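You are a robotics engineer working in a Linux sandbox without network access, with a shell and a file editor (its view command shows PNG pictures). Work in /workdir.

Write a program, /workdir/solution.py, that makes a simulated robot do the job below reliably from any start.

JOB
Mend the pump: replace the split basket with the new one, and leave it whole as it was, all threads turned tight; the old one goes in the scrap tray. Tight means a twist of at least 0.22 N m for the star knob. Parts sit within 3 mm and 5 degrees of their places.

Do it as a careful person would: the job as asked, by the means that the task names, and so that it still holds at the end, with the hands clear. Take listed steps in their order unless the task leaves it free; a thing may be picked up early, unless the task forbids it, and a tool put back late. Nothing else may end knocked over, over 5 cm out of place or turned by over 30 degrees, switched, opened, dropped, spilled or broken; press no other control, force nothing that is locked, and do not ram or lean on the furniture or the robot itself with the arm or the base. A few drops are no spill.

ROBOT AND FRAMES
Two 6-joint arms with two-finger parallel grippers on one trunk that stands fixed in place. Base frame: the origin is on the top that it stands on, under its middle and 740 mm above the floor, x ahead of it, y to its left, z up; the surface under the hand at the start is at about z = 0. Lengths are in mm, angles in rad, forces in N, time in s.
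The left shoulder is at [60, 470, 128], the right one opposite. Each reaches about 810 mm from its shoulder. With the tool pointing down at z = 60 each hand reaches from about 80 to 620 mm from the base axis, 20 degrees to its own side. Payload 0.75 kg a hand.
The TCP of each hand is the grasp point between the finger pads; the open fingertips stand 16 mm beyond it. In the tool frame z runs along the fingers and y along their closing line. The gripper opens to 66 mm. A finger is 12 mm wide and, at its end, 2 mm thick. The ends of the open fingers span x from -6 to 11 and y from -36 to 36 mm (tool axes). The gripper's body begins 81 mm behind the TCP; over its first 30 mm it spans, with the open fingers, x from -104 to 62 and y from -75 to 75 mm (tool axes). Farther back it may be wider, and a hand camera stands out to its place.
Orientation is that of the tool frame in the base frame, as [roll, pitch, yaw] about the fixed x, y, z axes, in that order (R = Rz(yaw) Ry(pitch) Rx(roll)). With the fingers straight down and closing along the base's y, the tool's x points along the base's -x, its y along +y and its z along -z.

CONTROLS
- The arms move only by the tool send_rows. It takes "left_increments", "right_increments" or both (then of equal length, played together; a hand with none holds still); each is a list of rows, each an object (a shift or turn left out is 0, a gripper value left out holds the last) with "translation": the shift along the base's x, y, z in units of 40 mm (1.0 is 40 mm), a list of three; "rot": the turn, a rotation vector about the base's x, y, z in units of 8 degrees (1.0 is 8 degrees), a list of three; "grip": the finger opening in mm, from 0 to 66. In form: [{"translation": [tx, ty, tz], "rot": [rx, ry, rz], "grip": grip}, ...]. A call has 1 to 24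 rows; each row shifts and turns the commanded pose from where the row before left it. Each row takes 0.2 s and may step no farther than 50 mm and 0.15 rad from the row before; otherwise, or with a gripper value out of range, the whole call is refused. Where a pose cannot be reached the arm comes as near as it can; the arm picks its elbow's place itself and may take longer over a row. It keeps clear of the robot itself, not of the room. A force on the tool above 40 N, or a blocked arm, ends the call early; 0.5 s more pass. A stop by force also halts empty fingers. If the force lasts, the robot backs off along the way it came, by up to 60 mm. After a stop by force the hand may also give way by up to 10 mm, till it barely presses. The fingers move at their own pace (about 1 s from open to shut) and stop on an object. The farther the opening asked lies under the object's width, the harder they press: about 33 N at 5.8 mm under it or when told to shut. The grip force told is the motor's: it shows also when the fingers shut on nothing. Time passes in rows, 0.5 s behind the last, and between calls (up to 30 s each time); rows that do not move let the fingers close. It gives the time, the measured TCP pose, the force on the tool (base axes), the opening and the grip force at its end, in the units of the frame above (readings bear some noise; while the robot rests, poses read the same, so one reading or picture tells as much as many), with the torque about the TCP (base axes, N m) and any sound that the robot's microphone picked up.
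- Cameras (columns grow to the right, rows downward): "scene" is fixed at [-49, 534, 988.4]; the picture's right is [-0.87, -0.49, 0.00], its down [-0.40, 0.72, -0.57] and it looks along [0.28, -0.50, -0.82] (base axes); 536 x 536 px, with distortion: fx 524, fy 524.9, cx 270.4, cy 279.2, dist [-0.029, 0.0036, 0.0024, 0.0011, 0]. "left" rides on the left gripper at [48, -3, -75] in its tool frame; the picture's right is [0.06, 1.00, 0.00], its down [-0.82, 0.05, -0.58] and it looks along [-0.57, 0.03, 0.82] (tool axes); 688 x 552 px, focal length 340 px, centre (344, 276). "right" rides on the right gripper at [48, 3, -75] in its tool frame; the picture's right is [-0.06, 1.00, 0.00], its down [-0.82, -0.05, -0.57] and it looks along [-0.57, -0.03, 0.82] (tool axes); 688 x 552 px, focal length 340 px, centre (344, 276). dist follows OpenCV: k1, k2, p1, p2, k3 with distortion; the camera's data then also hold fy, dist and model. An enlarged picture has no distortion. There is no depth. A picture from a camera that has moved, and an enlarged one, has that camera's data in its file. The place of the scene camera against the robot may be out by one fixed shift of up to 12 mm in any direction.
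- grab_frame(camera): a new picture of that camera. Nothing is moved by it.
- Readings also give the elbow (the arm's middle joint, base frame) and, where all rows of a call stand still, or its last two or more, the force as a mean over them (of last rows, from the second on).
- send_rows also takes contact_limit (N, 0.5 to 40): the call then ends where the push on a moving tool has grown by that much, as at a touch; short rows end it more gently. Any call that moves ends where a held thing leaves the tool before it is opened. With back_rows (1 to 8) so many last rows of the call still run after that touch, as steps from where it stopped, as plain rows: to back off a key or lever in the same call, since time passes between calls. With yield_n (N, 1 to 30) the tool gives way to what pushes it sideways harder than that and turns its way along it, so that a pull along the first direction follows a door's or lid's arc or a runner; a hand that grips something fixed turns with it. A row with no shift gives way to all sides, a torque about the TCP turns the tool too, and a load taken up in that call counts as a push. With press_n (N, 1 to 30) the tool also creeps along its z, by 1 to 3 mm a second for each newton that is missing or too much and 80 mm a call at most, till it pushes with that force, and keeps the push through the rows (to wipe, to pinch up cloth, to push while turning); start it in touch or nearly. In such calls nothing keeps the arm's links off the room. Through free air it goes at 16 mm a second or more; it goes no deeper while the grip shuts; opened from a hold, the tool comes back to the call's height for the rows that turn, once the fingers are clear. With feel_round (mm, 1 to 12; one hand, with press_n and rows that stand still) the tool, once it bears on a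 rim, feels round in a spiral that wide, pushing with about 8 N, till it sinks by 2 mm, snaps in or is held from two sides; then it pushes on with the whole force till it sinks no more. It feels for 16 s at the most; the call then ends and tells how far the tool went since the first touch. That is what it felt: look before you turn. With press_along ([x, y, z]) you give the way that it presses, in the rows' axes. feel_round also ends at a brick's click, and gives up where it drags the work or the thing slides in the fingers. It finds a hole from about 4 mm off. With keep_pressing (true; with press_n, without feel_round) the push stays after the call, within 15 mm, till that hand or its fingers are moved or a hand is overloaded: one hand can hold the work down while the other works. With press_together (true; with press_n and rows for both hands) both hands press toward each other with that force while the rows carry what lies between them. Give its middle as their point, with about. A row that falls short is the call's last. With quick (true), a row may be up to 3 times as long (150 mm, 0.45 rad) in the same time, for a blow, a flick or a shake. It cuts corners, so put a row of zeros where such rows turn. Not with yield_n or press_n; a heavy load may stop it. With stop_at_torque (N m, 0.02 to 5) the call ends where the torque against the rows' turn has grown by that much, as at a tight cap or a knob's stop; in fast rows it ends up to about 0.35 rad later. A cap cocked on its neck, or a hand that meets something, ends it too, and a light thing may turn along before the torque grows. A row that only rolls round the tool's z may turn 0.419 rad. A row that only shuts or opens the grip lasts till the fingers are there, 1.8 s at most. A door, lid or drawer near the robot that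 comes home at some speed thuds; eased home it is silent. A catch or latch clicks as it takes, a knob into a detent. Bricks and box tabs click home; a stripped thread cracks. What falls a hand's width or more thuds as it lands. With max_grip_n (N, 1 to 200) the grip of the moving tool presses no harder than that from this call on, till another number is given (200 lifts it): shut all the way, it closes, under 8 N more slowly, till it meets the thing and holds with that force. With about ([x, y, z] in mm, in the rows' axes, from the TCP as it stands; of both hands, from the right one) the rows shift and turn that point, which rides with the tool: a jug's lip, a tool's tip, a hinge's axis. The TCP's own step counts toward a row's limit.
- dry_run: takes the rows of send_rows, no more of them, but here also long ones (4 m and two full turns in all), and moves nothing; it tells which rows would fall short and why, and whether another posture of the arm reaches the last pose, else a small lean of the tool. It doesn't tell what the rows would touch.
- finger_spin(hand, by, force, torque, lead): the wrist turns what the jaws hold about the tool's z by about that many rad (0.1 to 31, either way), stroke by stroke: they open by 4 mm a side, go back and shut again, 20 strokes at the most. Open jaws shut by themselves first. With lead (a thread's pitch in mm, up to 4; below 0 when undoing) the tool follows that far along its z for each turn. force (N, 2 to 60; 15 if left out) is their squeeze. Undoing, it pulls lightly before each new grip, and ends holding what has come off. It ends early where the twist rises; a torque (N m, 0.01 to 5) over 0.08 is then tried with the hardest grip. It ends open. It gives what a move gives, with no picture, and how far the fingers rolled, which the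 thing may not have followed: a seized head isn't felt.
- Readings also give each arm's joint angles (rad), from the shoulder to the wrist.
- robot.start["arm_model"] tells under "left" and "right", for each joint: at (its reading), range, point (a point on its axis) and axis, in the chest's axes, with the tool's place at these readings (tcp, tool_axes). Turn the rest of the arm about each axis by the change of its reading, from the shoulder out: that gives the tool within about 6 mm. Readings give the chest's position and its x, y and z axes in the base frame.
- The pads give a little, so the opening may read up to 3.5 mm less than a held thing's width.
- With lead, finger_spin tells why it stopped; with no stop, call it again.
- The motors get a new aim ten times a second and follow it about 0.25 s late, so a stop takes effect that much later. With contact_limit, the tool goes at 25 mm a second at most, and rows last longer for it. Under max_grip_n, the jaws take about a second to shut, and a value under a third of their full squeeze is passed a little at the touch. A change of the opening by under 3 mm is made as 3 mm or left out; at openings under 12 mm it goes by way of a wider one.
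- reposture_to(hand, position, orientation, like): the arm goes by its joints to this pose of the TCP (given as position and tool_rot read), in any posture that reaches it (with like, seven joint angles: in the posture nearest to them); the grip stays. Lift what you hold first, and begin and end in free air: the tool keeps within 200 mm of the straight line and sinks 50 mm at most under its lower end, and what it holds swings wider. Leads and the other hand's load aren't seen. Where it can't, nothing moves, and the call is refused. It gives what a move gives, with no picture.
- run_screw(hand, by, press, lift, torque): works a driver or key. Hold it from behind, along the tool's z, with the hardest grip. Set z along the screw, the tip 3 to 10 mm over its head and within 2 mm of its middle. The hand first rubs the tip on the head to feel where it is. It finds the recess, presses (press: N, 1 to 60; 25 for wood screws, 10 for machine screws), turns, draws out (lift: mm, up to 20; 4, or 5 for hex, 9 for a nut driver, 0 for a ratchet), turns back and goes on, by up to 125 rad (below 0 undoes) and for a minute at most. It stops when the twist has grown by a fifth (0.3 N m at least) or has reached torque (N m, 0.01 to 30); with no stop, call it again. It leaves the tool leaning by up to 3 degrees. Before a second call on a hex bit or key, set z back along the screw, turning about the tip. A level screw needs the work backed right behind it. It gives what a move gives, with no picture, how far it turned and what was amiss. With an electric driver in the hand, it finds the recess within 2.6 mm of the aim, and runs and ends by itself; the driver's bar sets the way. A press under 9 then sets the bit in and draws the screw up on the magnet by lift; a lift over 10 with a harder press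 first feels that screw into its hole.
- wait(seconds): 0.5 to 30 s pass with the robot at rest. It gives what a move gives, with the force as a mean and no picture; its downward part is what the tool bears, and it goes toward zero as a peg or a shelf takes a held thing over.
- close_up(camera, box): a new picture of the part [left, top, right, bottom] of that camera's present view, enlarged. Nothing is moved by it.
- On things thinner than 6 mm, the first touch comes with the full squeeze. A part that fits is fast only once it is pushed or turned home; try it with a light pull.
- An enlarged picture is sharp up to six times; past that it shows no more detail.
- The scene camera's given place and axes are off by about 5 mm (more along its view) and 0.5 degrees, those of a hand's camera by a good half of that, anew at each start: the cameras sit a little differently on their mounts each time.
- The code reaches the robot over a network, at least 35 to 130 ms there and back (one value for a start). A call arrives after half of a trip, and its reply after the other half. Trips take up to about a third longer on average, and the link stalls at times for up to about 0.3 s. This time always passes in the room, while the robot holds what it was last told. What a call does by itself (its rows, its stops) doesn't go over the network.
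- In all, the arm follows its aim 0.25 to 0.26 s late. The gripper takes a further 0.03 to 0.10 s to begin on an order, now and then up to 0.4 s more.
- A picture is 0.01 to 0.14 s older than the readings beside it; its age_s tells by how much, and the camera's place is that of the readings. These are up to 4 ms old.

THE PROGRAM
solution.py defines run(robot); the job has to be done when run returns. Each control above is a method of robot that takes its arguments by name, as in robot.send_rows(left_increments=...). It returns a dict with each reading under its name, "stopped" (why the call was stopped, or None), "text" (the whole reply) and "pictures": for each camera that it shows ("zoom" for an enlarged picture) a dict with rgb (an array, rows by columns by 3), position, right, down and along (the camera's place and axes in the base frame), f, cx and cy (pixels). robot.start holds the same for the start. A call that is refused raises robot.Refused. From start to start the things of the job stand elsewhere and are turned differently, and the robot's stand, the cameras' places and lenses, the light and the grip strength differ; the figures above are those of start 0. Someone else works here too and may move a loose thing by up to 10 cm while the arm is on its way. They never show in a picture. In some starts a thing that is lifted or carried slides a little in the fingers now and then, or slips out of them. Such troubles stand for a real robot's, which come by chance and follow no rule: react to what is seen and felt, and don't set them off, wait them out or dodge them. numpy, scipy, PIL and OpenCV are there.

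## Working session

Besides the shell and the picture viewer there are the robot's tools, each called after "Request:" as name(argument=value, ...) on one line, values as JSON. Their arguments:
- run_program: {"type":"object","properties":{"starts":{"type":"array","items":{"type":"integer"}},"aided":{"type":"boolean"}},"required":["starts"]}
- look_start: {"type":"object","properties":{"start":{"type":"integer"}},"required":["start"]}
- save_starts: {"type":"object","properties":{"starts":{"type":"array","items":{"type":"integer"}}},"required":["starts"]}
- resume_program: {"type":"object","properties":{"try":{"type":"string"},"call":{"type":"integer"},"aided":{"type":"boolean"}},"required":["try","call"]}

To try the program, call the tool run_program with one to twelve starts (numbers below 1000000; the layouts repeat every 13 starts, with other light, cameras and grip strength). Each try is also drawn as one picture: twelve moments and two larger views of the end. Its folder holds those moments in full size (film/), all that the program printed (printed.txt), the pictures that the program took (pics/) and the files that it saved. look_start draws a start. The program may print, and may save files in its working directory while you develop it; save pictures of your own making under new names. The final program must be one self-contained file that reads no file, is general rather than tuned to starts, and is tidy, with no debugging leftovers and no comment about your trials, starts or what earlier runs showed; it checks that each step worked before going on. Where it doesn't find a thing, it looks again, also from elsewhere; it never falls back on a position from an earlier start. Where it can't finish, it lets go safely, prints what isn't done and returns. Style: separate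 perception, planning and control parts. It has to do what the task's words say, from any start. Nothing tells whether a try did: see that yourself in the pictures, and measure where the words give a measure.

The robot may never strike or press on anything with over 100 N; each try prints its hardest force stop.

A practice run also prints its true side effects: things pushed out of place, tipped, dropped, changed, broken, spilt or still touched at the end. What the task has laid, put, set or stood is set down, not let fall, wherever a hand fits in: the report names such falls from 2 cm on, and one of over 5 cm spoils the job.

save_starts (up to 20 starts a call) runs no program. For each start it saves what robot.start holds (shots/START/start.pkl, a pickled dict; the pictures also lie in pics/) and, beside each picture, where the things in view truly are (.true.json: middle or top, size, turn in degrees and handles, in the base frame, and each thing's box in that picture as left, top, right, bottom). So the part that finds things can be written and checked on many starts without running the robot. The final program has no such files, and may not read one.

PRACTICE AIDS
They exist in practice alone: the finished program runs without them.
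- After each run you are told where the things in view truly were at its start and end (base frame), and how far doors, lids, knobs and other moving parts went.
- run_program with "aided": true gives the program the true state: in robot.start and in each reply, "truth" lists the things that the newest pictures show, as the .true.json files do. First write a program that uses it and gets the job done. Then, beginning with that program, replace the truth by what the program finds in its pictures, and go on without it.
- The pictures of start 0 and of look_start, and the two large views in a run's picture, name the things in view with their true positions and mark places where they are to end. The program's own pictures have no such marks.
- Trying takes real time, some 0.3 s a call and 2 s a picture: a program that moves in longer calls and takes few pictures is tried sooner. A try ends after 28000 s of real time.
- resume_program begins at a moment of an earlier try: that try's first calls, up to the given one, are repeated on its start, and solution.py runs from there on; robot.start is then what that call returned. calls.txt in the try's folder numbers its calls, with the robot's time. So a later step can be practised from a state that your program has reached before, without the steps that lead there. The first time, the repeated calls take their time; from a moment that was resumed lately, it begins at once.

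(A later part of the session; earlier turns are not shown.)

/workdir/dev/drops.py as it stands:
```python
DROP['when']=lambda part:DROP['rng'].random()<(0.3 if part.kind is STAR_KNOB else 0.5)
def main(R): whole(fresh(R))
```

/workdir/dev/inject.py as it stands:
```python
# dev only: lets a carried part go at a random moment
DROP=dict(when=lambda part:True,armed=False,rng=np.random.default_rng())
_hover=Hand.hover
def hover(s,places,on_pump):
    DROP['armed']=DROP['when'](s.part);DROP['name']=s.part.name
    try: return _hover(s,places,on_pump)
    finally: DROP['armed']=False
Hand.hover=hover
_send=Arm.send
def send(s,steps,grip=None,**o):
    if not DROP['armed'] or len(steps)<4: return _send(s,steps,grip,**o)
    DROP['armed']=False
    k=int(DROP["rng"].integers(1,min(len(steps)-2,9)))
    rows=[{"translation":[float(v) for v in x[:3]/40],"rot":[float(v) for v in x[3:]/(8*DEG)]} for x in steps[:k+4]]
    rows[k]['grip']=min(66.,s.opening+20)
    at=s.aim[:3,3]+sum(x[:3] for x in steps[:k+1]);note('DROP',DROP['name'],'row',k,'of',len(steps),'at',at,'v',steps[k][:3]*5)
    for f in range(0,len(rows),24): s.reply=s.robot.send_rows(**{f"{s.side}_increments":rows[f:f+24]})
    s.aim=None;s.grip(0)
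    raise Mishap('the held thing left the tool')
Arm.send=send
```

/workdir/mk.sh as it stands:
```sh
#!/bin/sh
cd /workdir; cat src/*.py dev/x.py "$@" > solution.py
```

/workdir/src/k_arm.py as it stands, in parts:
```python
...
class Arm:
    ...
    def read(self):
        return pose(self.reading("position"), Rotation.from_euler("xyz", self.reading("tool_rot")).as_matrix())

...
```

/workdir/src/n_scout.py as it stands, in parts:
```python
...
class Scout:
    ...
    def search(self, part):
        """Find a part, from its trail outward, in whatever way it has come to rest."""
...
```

Request:
run_program(starts=[116,117,118,119,120,121,122,123,124,125,126,128], aided=true)

```text
start 116: the program ran to its end; ended at 478 s after 217 calls; force stops 0; side effects: pump knob on the floor; picture: runs/032_start116/film.png
truly, at the start (base frame, mm): pool pump middle [179.0, 60.0, 117.0], turned -83.0 degrees; new basket middle [376.0, -27.0, 64.0], turned 12.0 degrees; strainer lid middle [170.0, 132.0, 184.0], turned -83.0 degrees; clamp bar middle [170.0, 132.0, 216.0], turned 7.0 degrees; star knob middle [87.0, 122.0, 237.0], turned -83.0 degrees; star knob middle [253.0, 142.0, 237.0], turned -83.0 degrees; split basket middle [170.0, 132.0, 117.0], turned -83.0 degrees; scrap tray top [400.0, 285.0, 4.0], turned -90.0 degrees; scrap tray middle [400.0, 285.0, 18.0], turned -90.0 degrees
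truly, at the end (base frame, mm): pool pump middle [178.0, 61.0, 117.0], turned -83.0 degrees; new basket middle [376.0, -27.0, 64.0], turned 12.0 degrees; strainer lid middle [170.0, 133.0, 184.0], turned -83.0 degrees; clamp bar middle [170.0, 133.0, 216.0], turned 7.0 degrees; star knob middle [860.0, -763.0, -724.0], turned -110.0 degrees; star knob middle [276.0, 419.0, 15.0], turned 70.0 degrees; split basket middle [170.0, 133.0, 117.0], turned -83.0 degrees; scrap tray top [400.0, 283.0, 4.0], turned -90.0 degrees; scrap tray middle [400.0, 283.0, 18.0], turned -90.0 degrees; leaflet middle [650.0, 365.0, 133.0], turned -85.0 degrees
FAILED no hand can bring the star knob to the table
real 591 steps left 9

start 117: the program ran to its end; ended at 1148 s after 420 calls; force stops 0; side effects: pump basket old was dropped, not set down; picture: runs/032_start117/film.png
truly, at the start (base frame, mm): pool pump middle [240.0, -79.0, 117.0], turned -102.0 degrees; new basket middle [305.0, -381.0, 64.0], turned -6.0 degrees; strainer lid middle [255.0, -8.0, 184.0], turned -102.0 degrees; clamp bar middle [255.0, -8.0, 216.0], turned -12.0 degrees; star knob middle [173.0, 10.0, 237.0], turned -102.0 degrees; star knob middle [337.0, -25.0, 237.0], turned -102.0 degrees; split basket middle [255.0, -8.0, 117.0], turned -102.0 degrees; scrap tray top [300.0, 235.0, 4.0], turned -90.0 degrees; garden sliding door middle [467.0, 813.0, 394.0], slid to 1250.0 (shut 0.0, open 1250.0); scrap tray middle [300.0, 235.0, 18.0], turned -90.0 degrees; leaflet middle [529.0, 191.0, 133.0], turned -92.0 degrees
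truly, at the end (base frame, mm): pool pump middle [241.0, -80.0, 117.0], turned -102.0 degrees; new basket middle [305.0, -381.0, 64.0], turned -6.0 degrees; strainer lid middle [438.0, -221.0, 26.0], turned -130.0 degrees; clamp bar middle [141.0, 77.0, 7.0], turned 81.0 degrees; star knob middle [411.0, 502.0, 15.0], turned -9.0 degrees; star knob middle [478.0, -401.0, 15.0], turned -87.0 degrees; split basket middle [-115.0, 308.0, 46.0], turned 170.0 degrees; scrap tray top [302.0, 238.0, 4.0], turned -91.0 degrees; garden sliding door middle [467.0, 813.0, 394.0], slid to 1250.0 (shut 0.0, open 1250.0); scrap tray middle [302.0, 238.0, 18.0], turned -91.0 degrees
truly, parts that move: garden sliding door slides from 0 (shut) to 1250 (open) mm: 1250 at the start, 1250 to 1250 on the way, 1250 at the end
FAILED no hand can bring the split basket to the tray
real 1508 steps left 6

start 118: the program ran to its end; ended at 632 s after 257 calls; force stops 0; side effects: none; picture: runs/032_start118/film.png
truly, at the start (base frame, mm): pool pump middle [179.0, 27.0, 117.0], turned -92.0 degrees; new basket middle [367.0, -331.0, 64.0], turned -114.0 degrees; strainer lid middle [183.0, 100.0, 184.0], turned -92.0 degrees; clamp bar middle [183.0, 100.0, 216.0], turned -2.0 degrees; star knob middle [99.0, 103.0, 237.0], turned -92.0 degrees; star knob middle [266.0, 96.0, 237.0], turned -92.0 degrees; split basket middle [183.0, 100.0, 117.0], turned -92.0 degrees; scrap tray top [420.0, -12.0, 4.0], turned 120.0 degrees
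truly, at the end (base frame, mm): pool pump middle [179.0, 27.0, 117.0], turned -92.0 degrees; new basket middle [367.0, -331.0, 64.0], turned -114.0 degrees; strainer lid middle [183.0, 100.0, 184.0], turned -92.0 degrees; clamp bar middle [183.0, 100.0, 216.0], turned -2.0 degrees; star knob middle [99.0, 103.0, 237.0], turned -92.0 degrees; star knob middle [151.0, 282.0, 15.0], turned 99.0 degrees; split basket middle [183.0, 100.0, 117.0], turned -92.0 degrees; scrap tray top [420.0, -12.0, 4.0], turned 120.0 degrees; garden sliding door middle [567.0, 763.0, 394.0], slid to 1250.0 (shut 0.0, open 1250.0)
truly, parts that move: garden sliding door slides from 0 (shut) to 1250 (open) mm: 1250 at the start, 1250 to 1250 on the way, 1250 at the end
FAILED no hand can bring the star knob to the table
real 857 steps left 10

start 119: the program ran to its end; ended at 1125 s after 413 calls; force stops 0; side effects: pump basket old was dropped, not set down; picture: runs/032_start119/film.png
truly, at the start (base frame, mm): pool pump middle [328.0, -125.0, 117.0], turned -146.0 degrees; new basket middle [263.0, -365.0, 64.0], turned 88.0 degrees; strainer lid middle [388.0, -84.0, 184.0], turned -146.0 degrees; clamp bar middle [388.0, -84.0, 216.0], turned -56.0 degrees; star knob middle [341.0, -14.0, 237.0], turned -146.0 degrees; star knob middle [436.0, -153.0, 237.0], turned -146.0 degrees; split basket middle [388.0, -84.0, 117.0], turned -146.0 degrees; scrap tray top [400.0, 185.0, 4.0], turned -90.0 degrees; garden sliding door middle [567.0, 763.0, 394.0], slid to 1250.0 (shut 0.0, open 1250.0); leaflet middle [612.0, 310.0, 133.0], turned -92.0 degrees; scrap tray middle [400.0, 185.0, 18.0], turned -90.0 degrees
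truly, at the end (base frame, mm): pool pump middle [328.0, -125.0, 117.0], turned -146.0 degrees; new basket middle [263.0, -365.0, 64.0], turned 88.0 degrees; strainer lid middle [476.0, -381.0, 26.0], turned 153.0 degrees; clamp bar middle [550.0, -92.0, 7.0], turned -53.0 degrees; star knob middle [199.0, 144.0, 15.0], turned 14.0 degrees; star knob middle [416.0, -543.0, 15.0], turned 122.0 degrees; split basket middle [375.0, -98.0, 186.0], turned -151.0 degrees; scrap tray top [400.0, 185.0, 4.0], turned -90.0 degrees; garden sliding door middle [567.0, 763.0, 394.0], slid to 1250.0 (shut 0.0, open 1250.0); leaflet middle [612.0, 310.0, 133.0], turned -92.0 degrees
truly, parts that move: garden sliding door slides from 0 (shut) to 1250 (open) mm: 1250 at the start, 1250 to 1250 on the way, 1250 at the end
FAILED no hand can bring the split basket to the tray
real 1422 steps left 6

start 120: the program ran to its end; ended at 826 s after 408 calls; force stops 0; side effects: pump basket old was dropped, not set down; picture: runs/032_start120/film.png
truly, at the start (base frame, mm): pool pump middle [199.0, -110.0, 117.0], turned -98.0 degrees; new basket middle [459.0, -138.0, 64.0], turned 78.0 degrees; strainer lid middle [209.0, -38.0, 184.0], turned -98.0 degrees; clamp bar middle [209.0, -38.0, 216.0], turned -8.0 degrees; star knob middle [126.0, -27.0, 237.0], turned -98.0 degrees; star knob middle [292.0, -49.0, 237.0], turned -98.0 degrees; split basket middle [209.0, -38.0, 117.0], turned -98.0 degrees; scrap tray top [431.0, 130.0, 4.0], turned 73.0 degrees; leaflet middle [644.0, 360.0, 133.0], turned -91.0 degrees
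truly, at the end (base frame, mm): 
FAILED the strainer lid is not where it was
real 1035 steps left 4

start 121: the program ran to its end; ended at 1808 s after 790 calls; force stops 0; side effects: none; picture: runs/032_start121/film.png
truly, at the start (base frame, mm): pool pump middle [236.0, -118.0, 117.0], turned -82.0 degrees; new basket middle [340.0, -390.0, 64.0], turned -94.0 degrees; strainer lid middle [226.0, -46.0, 184.0], turned -82.0 degrees; clamp bar middle [226.0, -46.0, 216.0], turned 8.0 degrees; star knob middle [143.0, -57.0, 237.0], turned -82.0 degrees; star knob middle [310.0, -35.0, 237.0], turned -82.0 degrees; split basket middle [226.0, -46.0, 117.0], turned -82.0 degrees; scrap tray top [400.0, 185.0, 4.0], turned -90.0 degrees; garden sliding door middle [567.0, 763.0, 394.0], slid to 1250.0 (shut 0.0, open 1250.0); leaflet middle [617.0, 316.0, 133.0], turned -88.0 degrees; scrap tray middle [400.0, 185.0, 18.0], turned -90.0 degrees
truly, at the end (base frame, mm): pool pump middle [235.0, -119.0, 117.0], turned -82.0 degrees; new basket middle [224.0, -46.0, 117.0], turned 98.0 degrees; strainer lid middle [224.0, -46.0, 184.0], turned 80.0 degrees; clamp bar middle [224.0, -46.0, 216.0], turned 8.0 degrees; star knob middle [141.0, -59.0, 237.0], turned -71.0 degrees; star knob middle [308.0, -35.0, 237.0], turned -91.0 degrees; split basket middle [388.0, 186.0, 68.0], turned 48.0 degrees; scrap tray top [400.0, 185.0, 4.0], turned -90.0 degrees; garden sliding door middle [567.0, 763.0, 394.0], slid to 1250.0 (shut 0.0, open 1250.0); leaflet middle [617.0, 316.0, 133.0], turned -88.0 degrees
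truly, parts that move: garden sliding door slides from 0 (shut) to 1250 (open) mm: 1250 at the start, 1250 to 1250 on the way, 1250 at the end
real 2199 steps left 0

start 122: the program ran to its end; ended at 678 s after 221 calls; force stops 0; side effects: none; picture: runs/032_start122/film.png
truly, at the start (base frame, mm): pool pump middle [191.0, -97.0, 117.0], turned -85.0 degrees; new basket middle [431.0, -334.0, 64.0], turned -77.0 degrees; strainer lid middle [184.0, -24.0, 184.0], turned -85.0 degrees; clamp bar middle [184.0, -24.0, 216.0], turned 5.0 degrees; star knob middle [101.0, -32.0, 237.0], turned -85.0 degrees; star knob middle [268.0, -16.0, 237.0], turned -85.0 degrees; split basket middle [184.0, -24.0, 117.0], turned -85.0 degrees; scrap tray top [400.0, 185.0, 4.0], turned -90.0 degrees; garden sliding door middle [567.0, 763.0, 394.0], slid to 1250.0 (shut 0.0, open 1250.0); scrap tray middle [400.0, 185.0, 18.0], turned -90.0 degrees
truly, at the end (base frame, mm): pool pump middle [192.0, -97.0, 117.0], turned -85.0 degrees; new basket middle [431.0, -334.0, 64.0], turned -77.0 degrees; strainer lid middle [186.0, -25.0, 184.0], turned -85.0 degrees; clamp bar middle [186.0, -24.0, 216.0], turned 6.0 degrees; star knob middle [179.0, 368.0, 16.0], turned 94.0 degrees; star knob middle [396.0, -39.0, 15.0], turned -53.0 degrees; split basket middle [185.0, -25.0, 117.0], turned -85.0 degrees; scrap tray top [400.0, 185.0, 4.0], turned -90.0 degrees
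truly, parts that move: garden sliding door slides from 0 (shut) to 1250 (open) mm: 1250 at the start, 1250 to 1250 on the way, 1250 at the end
FAILED the star knob is nowhere to be seen
real 879 steps left 9

start 123: the program ran to its end; ended at 1871 s after 816 calls; force stops 0; side effects: none; picture: runs/032_start123/film.png
truly, at the start (base frame, mm): pool pump middle [272.0, -103.0, 117.0], turned -85.0 degrees; new basket middle [339.0, -468.0, 64.0], turned -84.0 degrees; strainer lid middle [265.0, -30.0, 184.0], turned -85.0 degrees; clamp bar middle [265.0, -30.0, 216.0], turned 5.0 degrees; star knob middle [182.0, -38.0, 237.0], turned -85.0 degrees; star knob middle [349.0, -22.0, 237.0], turned -85.0 degrees; split basket middle [265.0, -30.0, 117.0], turned -85.0 degrees; scrap tray top [400.0, 185.0, 4.0], turned -90.0 degrees; garden sliding door middle [567.0, 763.0, 394.0], slid to 1250.0 (shut 0.0, open 1250.0); scrap tray middle [400.0, 185.0, 18.0], turned -90.0 degrees
truly, at the end (base frame, mm): pool pump middle [267.0, -104.0, 117.0], turned -84.0 degrees; new basket middle [260.0, -31.0, 117.0], turned 95.0 degrees; strainer lid middle [260.0, -31.0, 184.0], turned 159.0 degrees; clamp bar middle [261.0, -30.0, 216.0], turned 5.0 degrees; star knob middle [176.0, -39.0, 237.0], turned -97.0 degrees; star knob middle [344.0, -23.0, 237.0], turned -178.0 degrees; split basket middle [397.0, 183.0, 68.0], turned -39.0 degrees; garden sliding door middle [567.0, 763.0, 394.0], slid to 1250.0 (shut 0.0, open 1250.0)
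truly, parts that move: garden sliding door slides from 0 (shut) to 1250 (open) mm: 1250 at the start, 1250 to 1250 on the way, 1250 at the end
real 2207 steps left 0

start 124: the program ran to its end; ended at 1462 s after 600 calls; force stops 0; side effects: pump yoke was dropped, not set down; pump lid was dropped, not set down; picture: runs/032_start124/film.png
truly, at the start (base frame, mm): pool pump middle [278.0, -112.0, 117.0], turned -39.0 degrees; new basket middle [382.0, -446.0, 64.0], turned 80.0 degrees; strainer lid middle [222.0, -66.0, 184.0], turned -39.0 degrees; clamp bar middle [222.0, -66.0, 216.0], turned 51.0 degrees; star knob middle [169.0, -131.0, 237.0], turned -39.0 degrees; star knob middle [275.0, -1.0, 237.0], turned -39.0 degrees; split basket middle [222.0, -66.0, 117.0], turned -39.0 degrees; scrap tray top [400.0, 185.0, 4.0], turned -90.0 degrees; garden sliding door middle [567.0, 763.0, 394.0], slid to 1250.0 (shut 0.0, open 1250.0); scrap tray middle [400.0, 185.0, 18.0], turned -90.0 degrees
truly, at the end (base frame, mm): pool pump middle [278.0, -112.0, 117.0], turned -39.0 degrees; new basket middle [221.0, -66.0, 117.0], turned -39.0 degrees; strainer lid middle [222.0, -66.0, 184.0], turned -41.0 degrees; clamp bar middle [168.0, 111.0, 7.0], turned 49.0 degrees; star knob middle [245.0, -339.0, 15.0], turned -95.0 degrees; star knob middle [401.0, 402.0, 15.0], turned 15.0 degrees; split basket middle [398.0, 186.0, 68.0], turned -39.0 degrees; garden sliding door middle [567.0, 763.0, 394.0], slid to 1250.0 (shut 0.0, open 1250.0)
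truly, parts that move: garden sliding door slides from 0 (shut) to 1250 (open) mm: 1250 at the start, 1250 to 1250 on the way, 1250 at the end
FAILED the clamp bar does not come to rest at its place
real 1790 steps left 3

start 125: the program ran to its end; ended at 1317 s after 427 calls; force stops 0; side effects: pump basket old was dropped, not set down; pump yoke was dropped, not set down; picture: runs/032_start125/film.png
truly, at the start (base frame, mm): pool pump middle [261.0, -70.0, 117.0], turned -90.0 degrees; new basket middle [76.0, -212.0, 64.0], turned 17.0 degrees; strainer lid middle [261.0, 3.0, 184.0], turned -90.0 degrees; clamp bar middle [261.0, 3.0, 216.0], turned 0.0 degrees; star knob middle [177.0, 3.0, 237.0], turned -90.0 degrees; star knob middle [345.0, 3.0, 237.0], turned -90.0 degrees; split basket middle [261.0, 3.0, 117.0], turned -90.0 degrees; scrap tray top [250.0, 235.0, 4.0], turned -90.0 degrees; leaflet middle [463.0, 339.0, 133.0], turned -87.0 degrees; garden sliding door middle [417.0, 813.0, 394.0], slid to 1250.0 (shut 0.0, open 1250.0); scrap tray middle [250.0, 235.0, 18.0], turned -90.0 degrees
truly, at the end (base frame, mm): pool pump middle [261.0, -70.0, 117.0], turned -90.0 degrees; new basket middle [76.0, -212.0, 64.0], turned 17.0 degrees; strainer lid middle [393.0, -381.0, 26.0], turned -162.0 degrees; clamp bar middle [116.0, 134.0, 7.0], turned 86.0 degrees; star knob middle [452.0, -220.0, 15.0], turned -90.0 degrees; star knob middle [13.0, 121.0, 15.0], turned -176.0 degrees; split basket middle [162.0, 352.0, 45.0], turned -50.0 degrees; scrap tray top [255.0, 233.0, 4.0], turned -89.0 degrees; leaflet middle [463.0, 339.0, 133.0], turned -87.0 degrees; garden sliding door middle [417.0, 813.0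, 394.0], slid to 1250.0 (shut 0.0, open 1250.0); scrap tray middle [255.0, 233.0, 18.0], turned -89.0 degrees
truly, parts that move: garden sliding door slides from 0 (shut) to 1250 (open) mm: 1250 at the start, 1250 to 1250 on the way, 1250 at the end
FAILED no hand can bring the split basket to the tray
real 1704 steps left 6

start 126: the program ran to its end; ended at 453 s after 182 calls; force stops 0; side effects: none; picture: runs/032_start126/film.png
truly, at the start (base frame, mm): pool pump middle [186.0, 13.0, 117.0], turned -88.0 degrees; new basket middle [383.0, -212.0, 64.0], turned -4.0 degrees; strainer lid middle [184.0, 86.0, 184.0], turned -88.0 degrees; clamp bar middle [184.0, 86.0, 216.0], turned 2.0 degrees; star knob middle [100.0, 83.0, 237.0], turned -88.0 degrees; star knob middle [268.0, 88.0, 237.0], turned -88.0 degrees; split basket middle [184.0, 86.0, 117.0], turned -88.0 degrees; scrap tray top [400.0, 285.0, 4.0], turned -90.0 degrees; scrap tray middle [400.0, 285.0, 18.0], turned -90.0 degrees
truly, at the end (base frame, mm): pool pump middle [186.0, 13.0, 117.0], turned -88.0 degrees; new basket middle [383.0, -212.0, 64.0], turned -4.0 degrees; strainer lid middle [184.0, 86.0, 184.0], turned -88.0 degrees; clamp bar middle [184.0, 86.0, 216.0], turned 2.0 degrees; star knob middle [100.0, 83.0, 237.0], turned -88.0 degrees; star knob middle [220.0, 439.0, 20.0], turned -177.0 degrees; split basket middle [184.0, 86.0, 117.0], turned -88.0 degrees; scrap tray middle [400.0, 285.0, 18.0], turned -90.0 degrees
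FAILED the star knob is nowhere to be seen
real 592 steps left 10

start 128: the program ran to its end; ended at 1520 s after 757 calls; force stops 0; side effects: none; picture: runs/032_start128/film.png
truly, at the start (base frame, mm): pool pump middle [250.0, 153.0, 117.0], turned 135.0 degrees; new basket middle [-44.0, 135.0, 64.0], turned -27.0 degrees; strainer lid middle [302.0, 102.0, 184.0], turned 135.0 degrees; clamp bar middle [302.0, 102.0, 216.0], turned -135.0 degrees; star knob middle [361.0, 161.0, 237.0], turned 135.0 degrees; star knob middle [243.0, 42.0, 237.0], turned 135.0 degrees; split basket middle [302.0, 102.0, 117.0], turned 135.0 degrees; scrap tray top [0.0, -185.0, 4.0], turned 90.0 degrees
truly, at the end (base frame, mm): pool pump middle [250.0, 153.0, 117.0], turned 136.0 degrees; new basket middle [302.0, 101.0, 117.0], turned -45.0 degrees; strainer lid middle [303.0, 102.0, 184.0], turned 21.0 degrees; clamp bar middle [302.0, 103.0, 216.0], turned 46.0 degrees; star knob middle [279.0, -56.0, 15.0], turned -60.0 degrees; star knob middle [244.0, 42.0, 237.0], turned 127.0 degrees; split basket middle [-2.0, -188.0, 68.0], turned 41.0 degrees; scrap tray top [0.0, -185.0, 4.0], turned 90.0 degrees
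FAILED the left arm is blocked
real 1883 steps left 1
```

```bash
cd /workdir; cat > dv.sh <<'E'
#!/bin/sh
for r in "$@"; do echo "## $r"; grep -E "=====|!!|FAILED|DROP|INSPECT|believed|Traceback|Error" /workdir/runs/$r/notes.txt | awk '/DROP/{d=1} /=====/{d=0} d&&/INSPECT/{print;getline;print;next} d&&!/believed/' | grep -v "hover the held\|carry the held\|held thing left" | sed -e 's/  */ /g' -e 's/ row.* at / at /' -e 's/believed/b/' | cut -c1-${W:-150} | uniq | head -${N:-40}; done
E
chmod +x dv.sh; N=22 ./dv.sh 032_start116 032_start117 032_start118 032_start119 032_start120 032_start121
```

```text
## 032_start116
 76 DROP star knob at [251.4 231.6 295. ] v [ -9.5 145.4 -11.2]
 88 INSPECT True fallen
 88 star knob b [355. 240.1 21.4 -24.2 56.1] true [([87.0, 122.0, 237.0], -83.0, 0), ([352.0, 239.0, 20.0], -25.0, 56)]
 100 DROP star knob at [364.6 267.1 117.9] v [ 6.1 109.7 75.4]
 112 INSPECT True fallen
 112 star knob b [390.6 262. 18. 141.4 56.6] true [([87.0, 122.0, 237.0], -83.0, 0), ([386.0, 263.0, 20.0], -38.0, 56)]
 143 INSPECT True standing
 143 star knob b [279.3 418.9 13.5 10.1 0. ] true [([87.0, 122.0, 237.0], -83.0, 0), ([276.0, 419.0, 15.0], 70.0, 0)]
 181 DROP star knob at [168. 205.7 351.1] v [ 75.2 6.2 -79.4]
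 193 INSPECT False standing
 193 star knob b None true [([860.0, -763.0, -724.0], -110.0, 56), ([276.0, 419.0, 15.0], 70.0, 0)]
 195 INSPECT True fallen
 195 star knob b [483.5 313.6 12.3 -25.5 55. ] true [([860.0, -763.0, -724.0], -110.0, 56), ([276.0, 419.0, 15.0], 70.0, 0)]
 216 !! Failure plan no hand can bring the star knob to the table
 216 FAILED Failure('no hand can bring the star knob to the table')
## 032_start117
 236 DROP clamp bar at [123. 110.6 298.2] v [-93.1 121.6 -22.8]
 248 INSPECT True fallen
 248 clamp bar b [176.2 68.3 6.5 67.5 0.9] true [([173.0, 68.0, 7.0], 68.0, 0)]
 261 DROP clamp bar at [152.1 134.3 113. ] v [-66.8 11. 3.3]
 273 INSPECT True standing
 273 clamp bar b [144.3 77.2 7. 80.5 0. ] true [([141.0, 77.0, 7.0], 81.0, 0)]
 289 DROP strainer lid at [258.4 -75.5 355.3] v [ -1.5 -131.5 83.9]
 300 INSPECT True fallen
 300 strainer lid b [ 259.8 -49.4 202.4 -122.7 3.9] true [([258.0, -51.0, 203.0], -103.0, 4)]
 331 INSPECT True standing
 331 strainer lid b [ 441.1 -220.1 25.5 43. 0. ] true [([438.0, -221.0, 26.0], -130.0, 0)]
 351 DROP split basket at [303.2 228. 299.1] v [ -7.3 102.3 -41.4]
 363 INSPECT True fallen
 363 split basket b [370.1 86.6 60.9 89.5 68.1] true [([-115.0, 308.0, 46.0], 170.0, 82)]
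 373 !! Mishap see_closely the split basket is not where it was
 380 INSPECT True fallen
 380 split basket b [353.4 79.7 48.9 84.2 95.9] true [([-115.0, 308.0, 46.0], 170.0, 82)]
 388 !! Mishap see_closely the split basket is not where it was
 395 INSPECT False fallen
 395 split basket b [351.7 84.1 60.4 84. 102. ] true [([-115.0, 308.0, 46.0], 170.0, 82)]
 398 INSPECT False fallen
 398 split basket b [351.7 84.1 60.4 84. 102. ] true [([-115.0, 308.0, 46.0], 170.0, 82)]
## 032_start118
 96 DROP star knob at [206. 288. 265.8] v [ 39.3 -48. -135.5]
 108 INSPECT True fallen
 108 star knob b [ 337.4 479. 15.3 -146. 178.9] true []
 118 DROP star knob at [312.8 415.5 62.9] v [-29.8 -42.5 1.2]
 130 INSPECT True fallen
 130 star knob b [ 283.2 392.3 15.6 -167.4 178.6] true [([99.0, 103.0, 237.0], -92.0, 0), ([288.0, 391.0, 15.0], -107.0, 180)]
 158 INSPECT True fallen
 158 star knob b [ 215.6 298.9 16.3 -145.3 56.4] true [([99.0, 103.0, 237.0], -92.0, 0), ([219.0, 297.0, 16.0], 95.0, 56)]
 168 DROP star knob at [217.7 318.7 57.8] v [ 9.1 58. -11.9]
 178 !! Mishap inspect the left hand can't get a look
 186 INSPECT True fallen
 186 star knob b [494.7 17.2 12.5 33.4 56. ] true [([99.0, 103.0, 237.0], -92.0, 0), ([149.0, 302.0, 15.0], 99.0, 180)]
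 197 INSPECT True fallen
 197 star knob b [ 144.8 303.8 16. -141. 178.7] true [([99.0, 103.0, 237.0], -92.0, 0), ([149.0, 302.0, 15.0], 99.0, 180)]
 204 DROP star knob at [160.9 295.6 63.9] v [ 5.2 -1.5 7.6]
 214 !! Mishap inspect the left hand can't get a look
 222 INSPECT False standing
 222 star knob b None true [([99.0, 103.0, 237.0], -92.0, 0), ([151.0, 282.0, 15.0], 99.0, 180)]
 231 INSPECT False standing
 231 star knob b None true [([99.0, 103.0, 237.0], -92.0, 0), ([151.0, 282.0, 15.0], 99.0, 180)]
 237 INSPECT True fallen
 237 star knob b [256.4 56.3 190.6 -50.6 97.2] true [([99.0, 103.0, 237.0], -92.0, 0), ([151.0, 282.0, 15.0], 99.0, 180)]
## 032_start119
 205 DROP star knob at [382.2 -21.6 327.2] v [108.2 6.3 71.5]
 217 INSPECT True fallen
 217 star knob b [ 410.5 53.2 25.7 -175.9 178.2] true [([413.0, 50.0, 15.0], 2.0, 180), ([416.0, -543.0, 15.0], 122.0, 0)]
 247 INSPECT True fallen
 247 star knob b [201.9 138.4 16.8 68.2 56.4] true [([202.0, 140.0, 16.0], 5.0, 56), ([416.0, -543.0, 15.0], 122.0, 0)]
 277 INSPECT True standing
 277 star knob b [199. 143.6 13.4 15.3 0. ] true [([199.0, 144.0, 15.0], 14.0, 0), ([416.0, -543.0, 15.0], 122.0, 0)]
 292 DROP clamp bar at [ 416.6 -117.9 315.1] v [ 77.2 -72.7 73.6]
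 303 INSPECT True standing
 303 clamp bar b [552. -88.4 7. 128.2 0. ] true [([550.0, -92.0, 7.0], -53.0, 0)]
 319 DROP strainer lid at [429.7 -84.2 327.8] v [111.5 7.3 69.6]
 330 INSPECT True fallen
 330 strainer lid b [401.5 -79.9 189.4 -0.1 5.9] true [([399.0, -81.0, 189.0], -143.0, 6)]
 361 INSPECT True standing
 361 strainer lid b [ 482. -378.5 25.5 -0. 0. ] true [([476.0, -381.0, 26.0], 153.0, 0)]
 379 DROP split basket at [387.1 -90.7 412.4] v [ 0.2 0.1 154.7]
 393 INSPECT True fallen
 393 split basket b [465.1 -61.3 42.2 127.4 88.8] true [([375.0, -98.0, 186.0], -151.0, 38)]
 412 !! Failure plan no hand can bring the split basket to the tray
 412 FAILED Failure('no hand can bring the split basket to the tray')
## 032_start120
 223 DROP split basket at [292.1 60.9 331.7] v [ 128.4 10.9 -100.9]
 235 INSPECT True fallen
 235 split basket b [412.6 112.2 44.5 -45.5 83.2] true [([424.0, 153.0, 61.0], -68.0, 149)]
 283 DROP strainer lid at [ 386.7 -292.4 164.5] v [-16.3 112.6 93. ]
 295 INSPECT True fallen
 295 strainer lid b [ 392.7 -263.6 25.4 0. 0.4] true [([394.0, -267.0, 26.0], -141.0, 0)]
 309 DROP strainer lid at [ 386.1 -382.7 104. ] v [0. 0. 0.]
 321 INSPECT True standing
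 321 strainer lid b [ 378.8 -379.5 25.5 -0. 0. ] true [([379.0, -383.0, 26.0], -96.0, 0)]
 333 DROP strainer lid at [ 392.6 -205.6 248.3] v [-47.5 117.9 112.9]
 344 INSPECT True fallen
 344 strainer lid b [ 379.2 -156.4 25.4 0. 0.2] true []
 356 DROP strainer lid at [ 387.5 -282.1 161.8] v [ 14.7 -61.3 -33.1]
 368 INSPECT True fallen
 368 strainer lid b [ 384.2 -280. 25.6 0. 0.3] true []
 397 INSPECT True standing
 397 strainer lid b [ 380.8 -379.6 25.5 0. 0. ] true []
 405 !! Mishap see_closely the strainer lid is not where it was
 405 !! Failure bring the strainer lid is not where it was
 405 FAILED Failure('the strainer lid is not where it was')
## 032_start121
 227 DROP strainer lid at [308.3 -56.6 381.9] v [105.8 -11.4 86. ]
 238 INSPECT True fallen
 238 strainer lid b [286.5 -46.1 210.3 178.3 41.7] true [([280.0, -43.0, 211.0], -83.0, 42)]
 251 DROP strainer lid at [263.9 -50.1 312.7] v [-2.9 -3.9 98.9]
 262 INSPECT True fallen
 262 strainer lid b [ 286.1 -41.7 210.1 -175.5 41.7] true [([279.0, -39.0, 210.0], -82.0, 42)]
 294 INSPECT True standing
 294 strainer lid b [480.5 -97.2 25.5 0. 0. ] true [([474.0, -95.0, 26.0], 161.0, 0)]
 311 DROP split basket at [300. 82.5 340.5] v [109.8 42.7 -99.4]
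 323 INSPECT True fallen
 323 split basket b [279.8 60.9 68.7 107.8 12.1] true [([275.0, 63.0, 69.0], -73.0, 12)]
 354 INSPECT True standing
 354 split basket b [180.2 158.4 63. 111.2 0. ] true [([175.0, 162.0, 64.0], 111.0, 0)]
 458 DROP clamp bar at [ 534.3 -279.4 170.4] v [-66.8 115.6 89.7]
 470 INSPECT True standing
 470 clamp bar b [ 556.9 -313.1 7. 7.9 0. ] true [([549.0, -311.0, 7.0], 7.0, 0)]
 482 DROP clamp bar at [ 534.4 -266.5 128.1] v [-44.2 80.9 75.9]
 494 INSPECT True fallen
 494 clamp bar b [ 546.2 -289.2 7.3 1.8 2. ] true [([537.0, -288.0, 7.0], 1.0, 0)]
 506 DROP clamp bar at [ 574.4 -376.9 69.6] v [ 46. -162.6 8.1]
 518 INSPECT True standing
 518 clamp bar b [ 558.1 -328.8 7. 3.2 0. ] true [([550.0, -327.0, 7.0], 3.0, 0)]
```

```bash
cd /workdir && N=26 ./dv.sh 032_start122 032_start123 032_start124 032_start125 032_start126 032_start128
```

```text
## 032_start122
 169 DROP star knob at [128.1 -13.8 329.8] v [74.6 81.7 67.8]
 182 INSPECT False standing
 182 star knob b None true [([179.0, 368.0, 16.0], 94.0, 56), ([396.0, -39.0, 15.0], -53.0, 0)]
 185 INSPECT False standing
 185 star knob b None true [([179.0, 368.0, 16.0], 94.0, 56), ([396.0, -39.0, 15.0], -53.0, 0)]
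 188 INSPECT False standing
 188 star knob b None true [([179.0, 368.0, 16.0], 94.0, 56), ([396.0, -39.0, 15.0], -53.0, 0)]
 192 INSPECT False standing
 192 star knob b None true [([179.0, 368.0, 16.0], 94.0, 56), ([396.0, -39.0, 15.0], -53.0, 0)]
 194 INSPECT False standing
 194 star knob b None true [([179.0, 368.0, 16.0], 94.0, 56), ([396.0, -39.0, 15.0], -53.0, 0)]
 204 !! Mishap inspect the right hand can't get a look
 210 INSPECT False standing
 210 star knob b None true [([179.0, 368.0, 16.0], 94.0, 56), ([396.0, -39.0, 15.0], -53.0, 0)]
 213 INSPECT False standing
 213 star knob b None true [([179.0, 368.0, 16.0], 94.0, 56), ([396.0, -39.0, 15.0], -53.0, 0)]
 218 INSPECT False standing
 218 star knob b None true [([179.0, 368.0, 16.0], 94.0, 56), ([396.0, -39.0, 15.0], -53.0, 0)]
 219 !! Failure search the star knob is nowhere to be seen
 219 FAILED Failure('the star knob is nowhere to be seen')
## 032_start123
 341 DROP strainer lid at [ 486.7 -242.1 179. ] v [-21.6 109.8 106.8]
 353 INSPECT True standing
 353 strainer lid b [ 490.1 -275.4 25.5 0. 0. ] true [([489.0, -271.0, 26.0], -100.0, 0)]
 367 DROP strainer lid at [ 473.3 -200.1 197.2] v [-37.7 80.2 104.7]
 379 INSPECT True fallen
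 379 strainer lid b [ 503.1 -168.7 38.4 -123. 17.8] true [([501.0, -165.0, 39.0], -112.0, 18)]
 394 DROP strainer lid at [ 501.6 -221.6 129.6] v [ -0.6 -101.8 15.5]
 406 INSPECT True fallen
 406 strainer lid b [ 508.2 -171.8 24.6 0. 0.3] true [([506.0, -168.0, 26.0], -120.0, 0)]
 418 DROP strainer lid at [ 493.9 -324.4 124.6] v [ -47.9 -102.3 -104.2]
 430 INSPECT True standing
 430 strainer lid b [ 500.1 -292.7 25.5 0. 0. ] true [([499.0, -289.0, 26.0], -115.0, 0)]
 509 DROP star knob at [525.2 -44.9 140.5] v [-47.3 28.6 92.1]
 521 INSPECT True fallen
 521 star knob b [ 560.2 -126.2 16.1 178.1 178.2] true [([559.0, -122.0, 15.0], 58.0, 180)]
 552 INSPECT True fallen
 552 star knob b [ 514. -195.5 16.4 -176.8 57.3] true [([544.0, -498.0, 15.0], -122.0, 0), ([512.0, -191.0, 16.0], -175.0, 56)]
 583 INSPECT True standing
 583 star knob b [ 400.5 -360.1 13.5 42.7 0. ] true [([401.0, -357.0, 15.0], -136.0, 0)]
## 032_start124
 215 DROP clamp bar at [125.7 96.1 232. ] v [-74.6 82.1 -52.7]
 229 INSPECT True standing
 229 clamp bar b [131.6 65.5 7. 43.3 0. ] true [([133.0, 66.0, 7.0], 44.0, 0)]
 244 DROP strainer lid at [ 114.2 -235.5 383.2] v [ 6.3 27.6 -83.3]
 256 INSPECT False standing
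 256 strainer lid b None true [([117.0, -257.0, 26.0], 0.0, 0)]
 258 INSPECT False standing
 258 strainer lid b None true [([117.0, -257.0, 26.0], 0.0, 0)]
 264 INSPECT False standing
 264 strainer lid b None true [([117.0, -257.0, 26.0], 0.0, 0)]
 269 INSPECT False standing
 269 strainer lid b None true [([117.0, -257.0, 26.0], 0.0, 0)]
 271 INSPECT False standing
 271 strainer lid b None true [([117.0, -257.0, 26.0], 0.0, 0)]
 276 INSPECT False standing
 276 strainer lid b None true [([117.0, -257.0, 26.0], 0.0, 0)]
 278 INSPECT False standing
 278 strainer lid b None true [([117.0, -257.0, 26.0], 0.0, 0)]
 285 INSPECT False standing
 285 strainer lid b None true [([117.0, -257.0, 26.0], 0.0, 0)]
 288 INSPECT True standing
 288 strainer lid b [ 111.2 -254.7 25.5 0. 0. ] true [([117.0, -257.0, 26.0], 0.0, 0)]
 472 DROP clamp bar at [125.5 152.5 67.8] v [-32. 28.6 -0.6]
 484 INSPECT True standing
 484 clamp bar b [122.7 81.6 7. -99.3 0. ] true [([123.0, 81.0, 7.0], 82.0, 0)]
 500 DROP clamp bar at [115.3 193.6 154.1] v [-2.4 63.6 76.9]
## 032_start125
 247 DROP clamp bar at [125. 79.5 311.7] v [-98.8 74.2 2.8]
 259 INSPECT True fallen
 259 clamp bar b [127.3 32.3 7.4 84.3 0.8] true [([116.0, 27.0, 7.0], 83.0, 180)]
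 271 DROP clamp bar at [114.5 203. 132.6] v [-7.7 9.9 -7.9]
 283 INSPECT True standing
 283 clamp bar b [124.4 137. 7. 86.6 0. ] true [([116.0, 134.0, 7.0], 86.0, 180)]
 297 DROP strainer lid at [294.4 2.3 349.3] v [104. 7.8 73.8]
 309 INSPECT True fallen
 309 strainer lid b [ 351.7 -10.9 199.2 -110.8 19.6] true [([270.0, 8.0, 189.0], -89.0, 5)]
 318 INSPECT True fallen
 318 strainer lid b [280.3 13.1 188.9 -0.1 5.4] true [([270.0, 8.0, 189.0], -89.0, 5)]
 348 INSPECT True standing
 348 strainer lid b [ 402.6 -377.8 25.5 0. 0. ] true [([393.0, -381.0, 26.0], -162.0, 0)]
 367 DROP split basket at [257.7 177.8 355.3] v [-22.1 156. -8.1]
 378 INSPECT False standing
 378 split basket b None true [([162.0, 352.0, 45.0], -50.0, 81)]
 380 INSPECT False standing
 380 split basket b None true [([162.0, 352.0, 45.0], -50.0, 81)]
 383 INSPECT False standing
 383 split basket b None true [([162.0, 352.0, 45.0], -50.0, 81)]
 386 INSPECT False standing
 386 split basket b None true [([162.0, 352.0, 45.0], -50.0, 81)]
 390 INSPECT False standing
 390 split basket b None true [([162.0, 352.0, 45.0], -50.0, 81)]
 393 INSPECT False standing
 393 split basket b None true [([162.0, 352.0, 45.0], -50.0, 81)]
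## 032_start126
 72 DROP star knob at [274.9 200.5 255.9] v [ 10.5 19.2 -106.6]
 84 INSPECT True fallen
 84 star knob b [ 212.4 293.3 20.9 -117.7 178.6] true [([100.0, 83.0, 237.0], -88.0, 0), ([211.0, 295.0, 15.0], -118.0, 180)]
 94 DROP star knob at [229.2 297.9 73.2] v [ 7.8 6.1 12.4]
 106 INSPECT True fallen
 106 star knob b [ 211.1 273.6 19.4 -176.4 179.6] true [([100.0, 83.0, 237.0], -88.0, 0), ([209.0, 275.0, 15.0], -116.0, 180)]
 134 INSPECT True fallen
 134 star knob b [282.4 442.8 22.4 128.1 90.4] true [([100.0, 83.0, 237.0], -88.0, 0), ([279.0, 445.0, 20.0], 130.0, 90)]
 140 !! Mishap see_closely the star knob is not where it was
 146 INSPECT True fallen
 146 star knob b [220.7 438. 27.6 170.5 91.8] true [([100.0, 83.0, 237.0], -88.0, 0), ([220.0, 439.0, 20.0], -177.0, 90)]
 149 !! Mishap inspect the left hand can't get a look
 154 INSPECT False fallen
 154 star knob b [220.7 438. 27.6 170.5 91.8] true [([100.0, 83.0, 237.0], -88.0, 0), ([220.0, 439.0, 20.0], -177.0, 90)]
 162 INSPECT False fallen
 162 star knob b [220.7 438. 27.6 170.5 91.8] true [([100.0, 83.0, 237.0], -88.0, 0), ([220.0, 439.0, 20.0], -177.0, 90)]
 169 INSPECT False fallen
 169 star knob b [220.7 438. 27.6 170.5 91.8] true [([100.0, 83.0, 237.0], -88.0, 0), ([220.0, 439.0, 20.0], -177.0, 90)]
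 171 INSPECT False fallen
 171 star knob b [220.7 438. 27.6 170.5 91.8] true [([100.0, 83.0, 237.0], -88.0, 0), ([220.0, 439.0, 20.0], -177.0, 90)]
 177 INSPECT False fallen
 177 star knob b [220.7 438. 27.6 170.5 91.8] true [([100.0, 83.0, 237.0], -88.0, 0), ([220.0, 439.0, 20.0], -177.0, 90)]
 179 INSPECT False fallen
 179 star knob b [220.7 438. 27.6 170.5 91.8] true [([100.0, 83.0, 237.0], -88.0, 0), ([220.0, 439.0, 20.0], -177.0, 90)]
 180 !! Failure search the star knob is nowhere to be seen
 180 FAILED Failure('the star knob is nowhere to be seen')
## 032_start128
 158 DROP star knob at [ 210.2 -126.1 155.2] v [-60.8 -45.7 59.7]
 172 INSPECT True fallen
 172 star knob b [ 189.5 -205.6 20.1 -151.1 178.2] true [([190.0, -203.0, 15.0], 150.0, 180), ([316.0, 464.0, 15.0], -62.0, 0)]
 202 INSPECT True fallen
 202 star knob b [ 289.7 -184. 18.7 -120.7 60.4] true [([289.0, -182.0, 16.0], 5.0, 60), ([316.0, 464.0, 15.0], -62.0, 0)]
 231 INSPECT True standing
 231 star knob b [ 300.5 -199.3 13.4 33.9 0. ] true [([299.0, -196.0, 15.0], -26.0, 0), ([316.0, 464.0, 15.0], -62.0, 0)]
 335 DROP split basket at [131.9 -40. 192. ] v [-23.8 -29.8 3.2]
 347 INSPECT True standing
 347 split basket b [122.9 -70.3 63. 33.5 0. ] true [([122.0, -68.0, 64.0], 33.0, 0)]
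 390 DROP new basket at [ 49.9 134. 251.9] v [107.5 16.2 75.8]
 402 INSPECT True standing
 402 new basket b [ 19.3 116.8 63. 152.6 0. ] true [([19.0, 121.0, 64.0], -27.0, 0)]
 446 DROP strainer lid at [283.6 408.3 159.3] v [-88.7 72.9 61.8]
 458 INSPECT True fallen
 458 strainer lid b [309.5 426.9 25.8 0. 0.1] true [([306.0, 432.0, 26.0], -159.0, 0)]
 487 INSPECT True standing
 487 strainer lid b [340.6 340. 25.5 0. 0. ] true [([338.0, 345.0, 26.0], -115.0, 0)]
 550 DROP clamp bar at [401.5 353.2 125.5] v [ 21.1 -77.4 -103.9]
 562 INSPECT True standing
 562 clamp bar b [356.4 424.6 7. 149.7 0. ] true [([353.0, 429.0, 7.0], -30.0, 0)]
 576 DROP clamp bar at [376. 402.6 89.7] v [ 36.6 -66.9 69.6]
 588 INSPECT True standing
 588 clamp bar b [361.2 419.3 7. 150.9 0. ] true [([358.0, 424.0, 7.0], -29.0, 0)]
```

```bash
cd /workdir && tail -42 runs/032_start128/notes.txt | grep -v "match\|-> " | cut -c1-230; echo; awk '$1>=397' runs/032_start120/notes.txt | cut -c1-170 | tail -16
```

```text
 737    pump [303.7  97.6   0.  135.6   0. ] true [([303.0, 102.0, 184.0], 21.0, 0)] [([250.0, 153.0, 117.0], 136.0, 0)]
 737    # find star knob
 738     swept left 1 p [241.5  33.3 305.8] [-0.6 -0.5  0.1 -0.1 -0.2  0.2] F [0.0, -1.0, 0.0] tw -0.01 w 55.4 0.2
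 739     # SEARCH star knob
 740       swept left 1 p [298.8 469.7 347.8] [-1.2 -0.4  2.8  0.  -0.7 -0.3] F [0.4, 0.2, 1.3] tw 0.02 w 55.4 0.1
 741      swept right 1 p [ 254.4 -107.6  313.1] [-0.   0.1  1.7  0.1 -0.3 -0.1] F [-0.1, -1.0, -1.3] tw 0.00 w 55.4 0.0
 742      sightings [280.7 -58.8   0. ] 250 pic 198 0.90/145 [280.2 -59.3  20.    0.7   4.7] | 0.84/154 [279.6 -60.6  22.6   0.4   2.2] | 0.83/154 [279.9 -60.1  21.6  -0.1   3.4]
 743       swept right 1 p [264.4 -92.3 161.1] [ 1.6 -0.5 -1.8 -0.3  0.1 -0.4] F [0.1, 0.4, 0.8] tw 0.03 w 55.4 0.0
 744       sightings [280.2 -59.3  20. ] 100 pic 199 0.92/142 [279.7 -60.   17.    0.1   1.1] | 0.92/142 [279.7 -59.9  16.9   0.1   1. ] | 0.71/138 [ 279.8  -59.6   30.9 -179.8  177.6]
 744       fit free 0.92/142 [-0.  -0.1  0.2 -0.2  0.  -0. ] pic 199
 744       fit free 0.92/142 [-0.1 -0.2  0.3 -0.3  0.1 -0.1] pic 199
 744       fit free 0.71/136 [-0.2 -0.2  0.6 -0.2 -0.3 -0.4] pic 199
 744       fit free 0.71/135 [-0.1 -0.2  0.5 -0.2 -0.2 -0.1] pic 199
 744      INSPECT True standing
 744      star knob believed [280.5 -58.3  13.4   0.2   0. ] true [([279.0, -56.0, 15.0], -60.0, 0), ([244.0, 42.0, 237.0], 127.0, 0)]
 744    star knob believed [280.5 -58.3  13.4   0.2   0. ] true [([279.0, -56.0, 15.0], -60.0, 0), ([244.0, 42.0, 237.0], 127.0, 0)]
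 744    plan left tilt 0 cost 20 None
 745     swept right 1 p [ 300.4 -469.1  344.9] [ 0.4  0.8 -0.1 -0.1 -0.2 -0.2] F [0.1, -0.8, -0.3] tw -0.02 w 55.4 0.0
 745    # take left
 745     # reach left
 748            REPLY send_rows ['the left forearm leant on something, up to 14 N']
 748       swept left 3 p [293.2 -55.4  76. ] [12.7  3.  15.  -1.5 -0.5  1.2] F [-2.1, 5.5, 0.4] tw 0.01 w 55.4 0.2
 749      star knob believed [279.9 -60.4  13.4   0.3   0. ] true [([279.0, -56.0, 15.0], -60.0, 0), ([240.0, 38.0, 237.0], 127.0, 1)]
 750           REPLY send_rows ['the left forearm leant on something, up to 15 N']
 751           REPLY send_rows ['the left forearm leant on something, up to 26 N']
 751      settled p [288.3 -59.4  75.8] [ 8.4  1.  14.8 -1.5 -0.7  0.4] F [-0.8, 4.9, 0.5] tw -0.03 w 55.4 0.1
 752          REPLY send_rows ['the left forearm leant on something, up to 47 N', 'stopped in row 8 (left hand): the arm was blocked (forearm on something outside); the commanded pose is now the measured one']
 752       !! Failure send the left arm is blocked
 752  FAILED Failure('the left arm is blocked')
 752  # EMPTY HAND
 753       REPLY send_rows ['the left forearm leant on something, up to 11 N']
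 757   swept left 3 p [298.6 468.  345. ] [-1.4 -2.1 -0.  -0.2 -0.2 -0.4] F [-1.8, 0.0, -0.8] tw 0.00 w 66.0 0.1
 757  END t 1519.5 real 1883

 401     swept right 1 p [ 356.8 -387.1  247.2] [-0.4 -0.9  0.7 -0.1 -0.1 -0.2] F [-1.1, -0.2, -1.6] tw -0.01 w 51.7 0.0
 402      match right (12, 5) 0.94/160 [-0.2 -0.6  0.2 -0.1 -0.1 -0. ] pic 110
 402     ->  [ 380.6 -380.1    0.     0.     0. ] err [-1.9  4.9 -0.1  2.7  0.8 -1.1]
 402    strainer lid believed [ 380.6 -380.1   25.5    0.     0. ] true []
 402    plan right tilt 0 cost 15 None
 402    # take right
 402     # reach right
 404       swept right 1 p [ 382.3 -378.1   86.9] [-0.1  0.2  0.4 -0.  -0.1 -0.1] F [0.1, 0.3, -1.0] tw -0.01 w 51.7 0.1
 405        match right (4, 2) 0.15/129 [ 2.  12.6  0.   0.1  0.   0. ] pic 111
 405       ->  None err [-1.5  4.4  0.3  2.4  0.7 -2.4]
 405       !! Mishap see_closely the strainer lid is not where it was
 405   !! Failure bring the strainer lid is not where it was
 405  FAILED Failure('the strainer lid is not where it was')
 405  # EMPTY HAND
 408   swept right 1 p [ 299.3 -470.8  346.5] [-0.7 -0.9  1.5 -0.  -0.4  0. ] F [-0.3, -1.0, 0.4] tw 0.05 w 65.8 0.1
 408  END t 825.5 real 1035
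```

```bash
cd /workdir && cat > /tmp/ins.py <<'E'
import re,glob,sys,math,ast
out={}
for f in sorted(glob.glob(f'runs/{sys.argv[1]}_start*/notes.txt')):
    L=open(f).read().split('\n')
    for i,l in enumerate(L):
        if 'INSPECT' in l:
            n=l[:4];fs=[re.search(r'fit free ([\d.]+)/(\d+)',x) for x in L[max(0,i-14):i] if x[:4]==n and 'fit free' in x]
            if not fs: continue
            s,c=max(((float(m[1]),int(m[2])) for m in fs),key=lambda t:t[0]**3*math.sqrt(t[1]))
            m=re.search(r'(\w+ \w+) believed (.*) true (.*)',L[i+1]);T=ast.literal_eval(m[3])
            if 'True' in l and T:
                b=[float(x) for x in m[2].strip('[]').split()];d=min(math.dist(b[:3],t[0]) for t in T);k='true' if d<22 else 'FALSE'
            elif 'True' in l: continue
            else: k='rej'
            out.setdefault((m[1],k),[]).append((s,c,f.split('start')[1][:3]+':'+n.strip()))
for k,v in sorted(out.items()):
    v.sort(reverse=k[1]!='true');print(k,len(v),' '.join('%.2f/%d(%s)'%x for x in v[:9]))
E
python3 /tmp/ins.py 032
```

```text
('clamp bar', 'rej') 1 0.77/113(117:219)
('clamp bar', 'true') 18 1.00/66(117:221) 1.00/78(119:303) 1.00/87(124:484) 1.00/88(121:494) 1.00/88(121:518) 1.00/88(124:229) 1.00/88(124:514) 1.00/89(124:543) 1.00/89(125:259)
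('new basket', 'true') 1 0.92/232(128:402)
('split basket', 'FALSE') 6 0.72/293(117:363) 0.71/110(125:406) 0.69/202(120:235) 0.67/203(117:400) 0.63/230(119:393) 0.63/176(117:380)
('split basket', 'rej') 11 0.74/61(125:393) 0.67/73(125:396) 0.67/52(125:403) 0.65/82(125:400) 0.64/61(125:390) 0.59/155(125:383) 0.58/211(117:398) 0.58/106(125:378) 0.53/161(117:395)
('split basket', 'true') 3 0.81/214(121:323) 0.83/222(128:347) 0.89/211(121:354)
('star knob', 'FALSE') 3 0.76/89(118:186) 0.62/109(116:195) 0.62/90(118:237)
('star knob', 'rej') 17 0.78/9(122:182) 0.65/51(122:194) 0.60/124(126:171) 0.53/110(122:192) 0.53/53(126:169) 0.52/150(126:162) 0.51/170(126:177) 0.51/166(118:231) 0.51/151(122:185)
('star knob', 'true') 20 0.64/133(128:172) 0.64/149(126:146) 0.67/132(126:84) 0.69/133(126:106) 0.73/158(126:134) 0.74/155(116:88) 0.80/122(118:197) 0.81/135(118:130) 0.84/102(119:217)
('strainer lid', 'FALSE') 2 0.74/115(125:309) 0.73/142(124:364)
('strainer lid', 'rej') 12 0.74/42(124:264) 0.71/148(124:378) 0.69/61(124:269) 0.68/151(124:258) 0.68/144(124:256) 0.68/141(124:285) 0.67/139(124:387) 0.65/134(124:271) 0.58/109(124:383)
('strainer lid', 'true') 20 0.78/97(124:288) 0.84/141(124:397) 0.89/137(120:295) 0.89/142(124:390) 0.91/157(120:321) 0.91/160(117:331) 0.91/160(123:353) 0.91/160(123:406) 0.92/144(121:262)
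```

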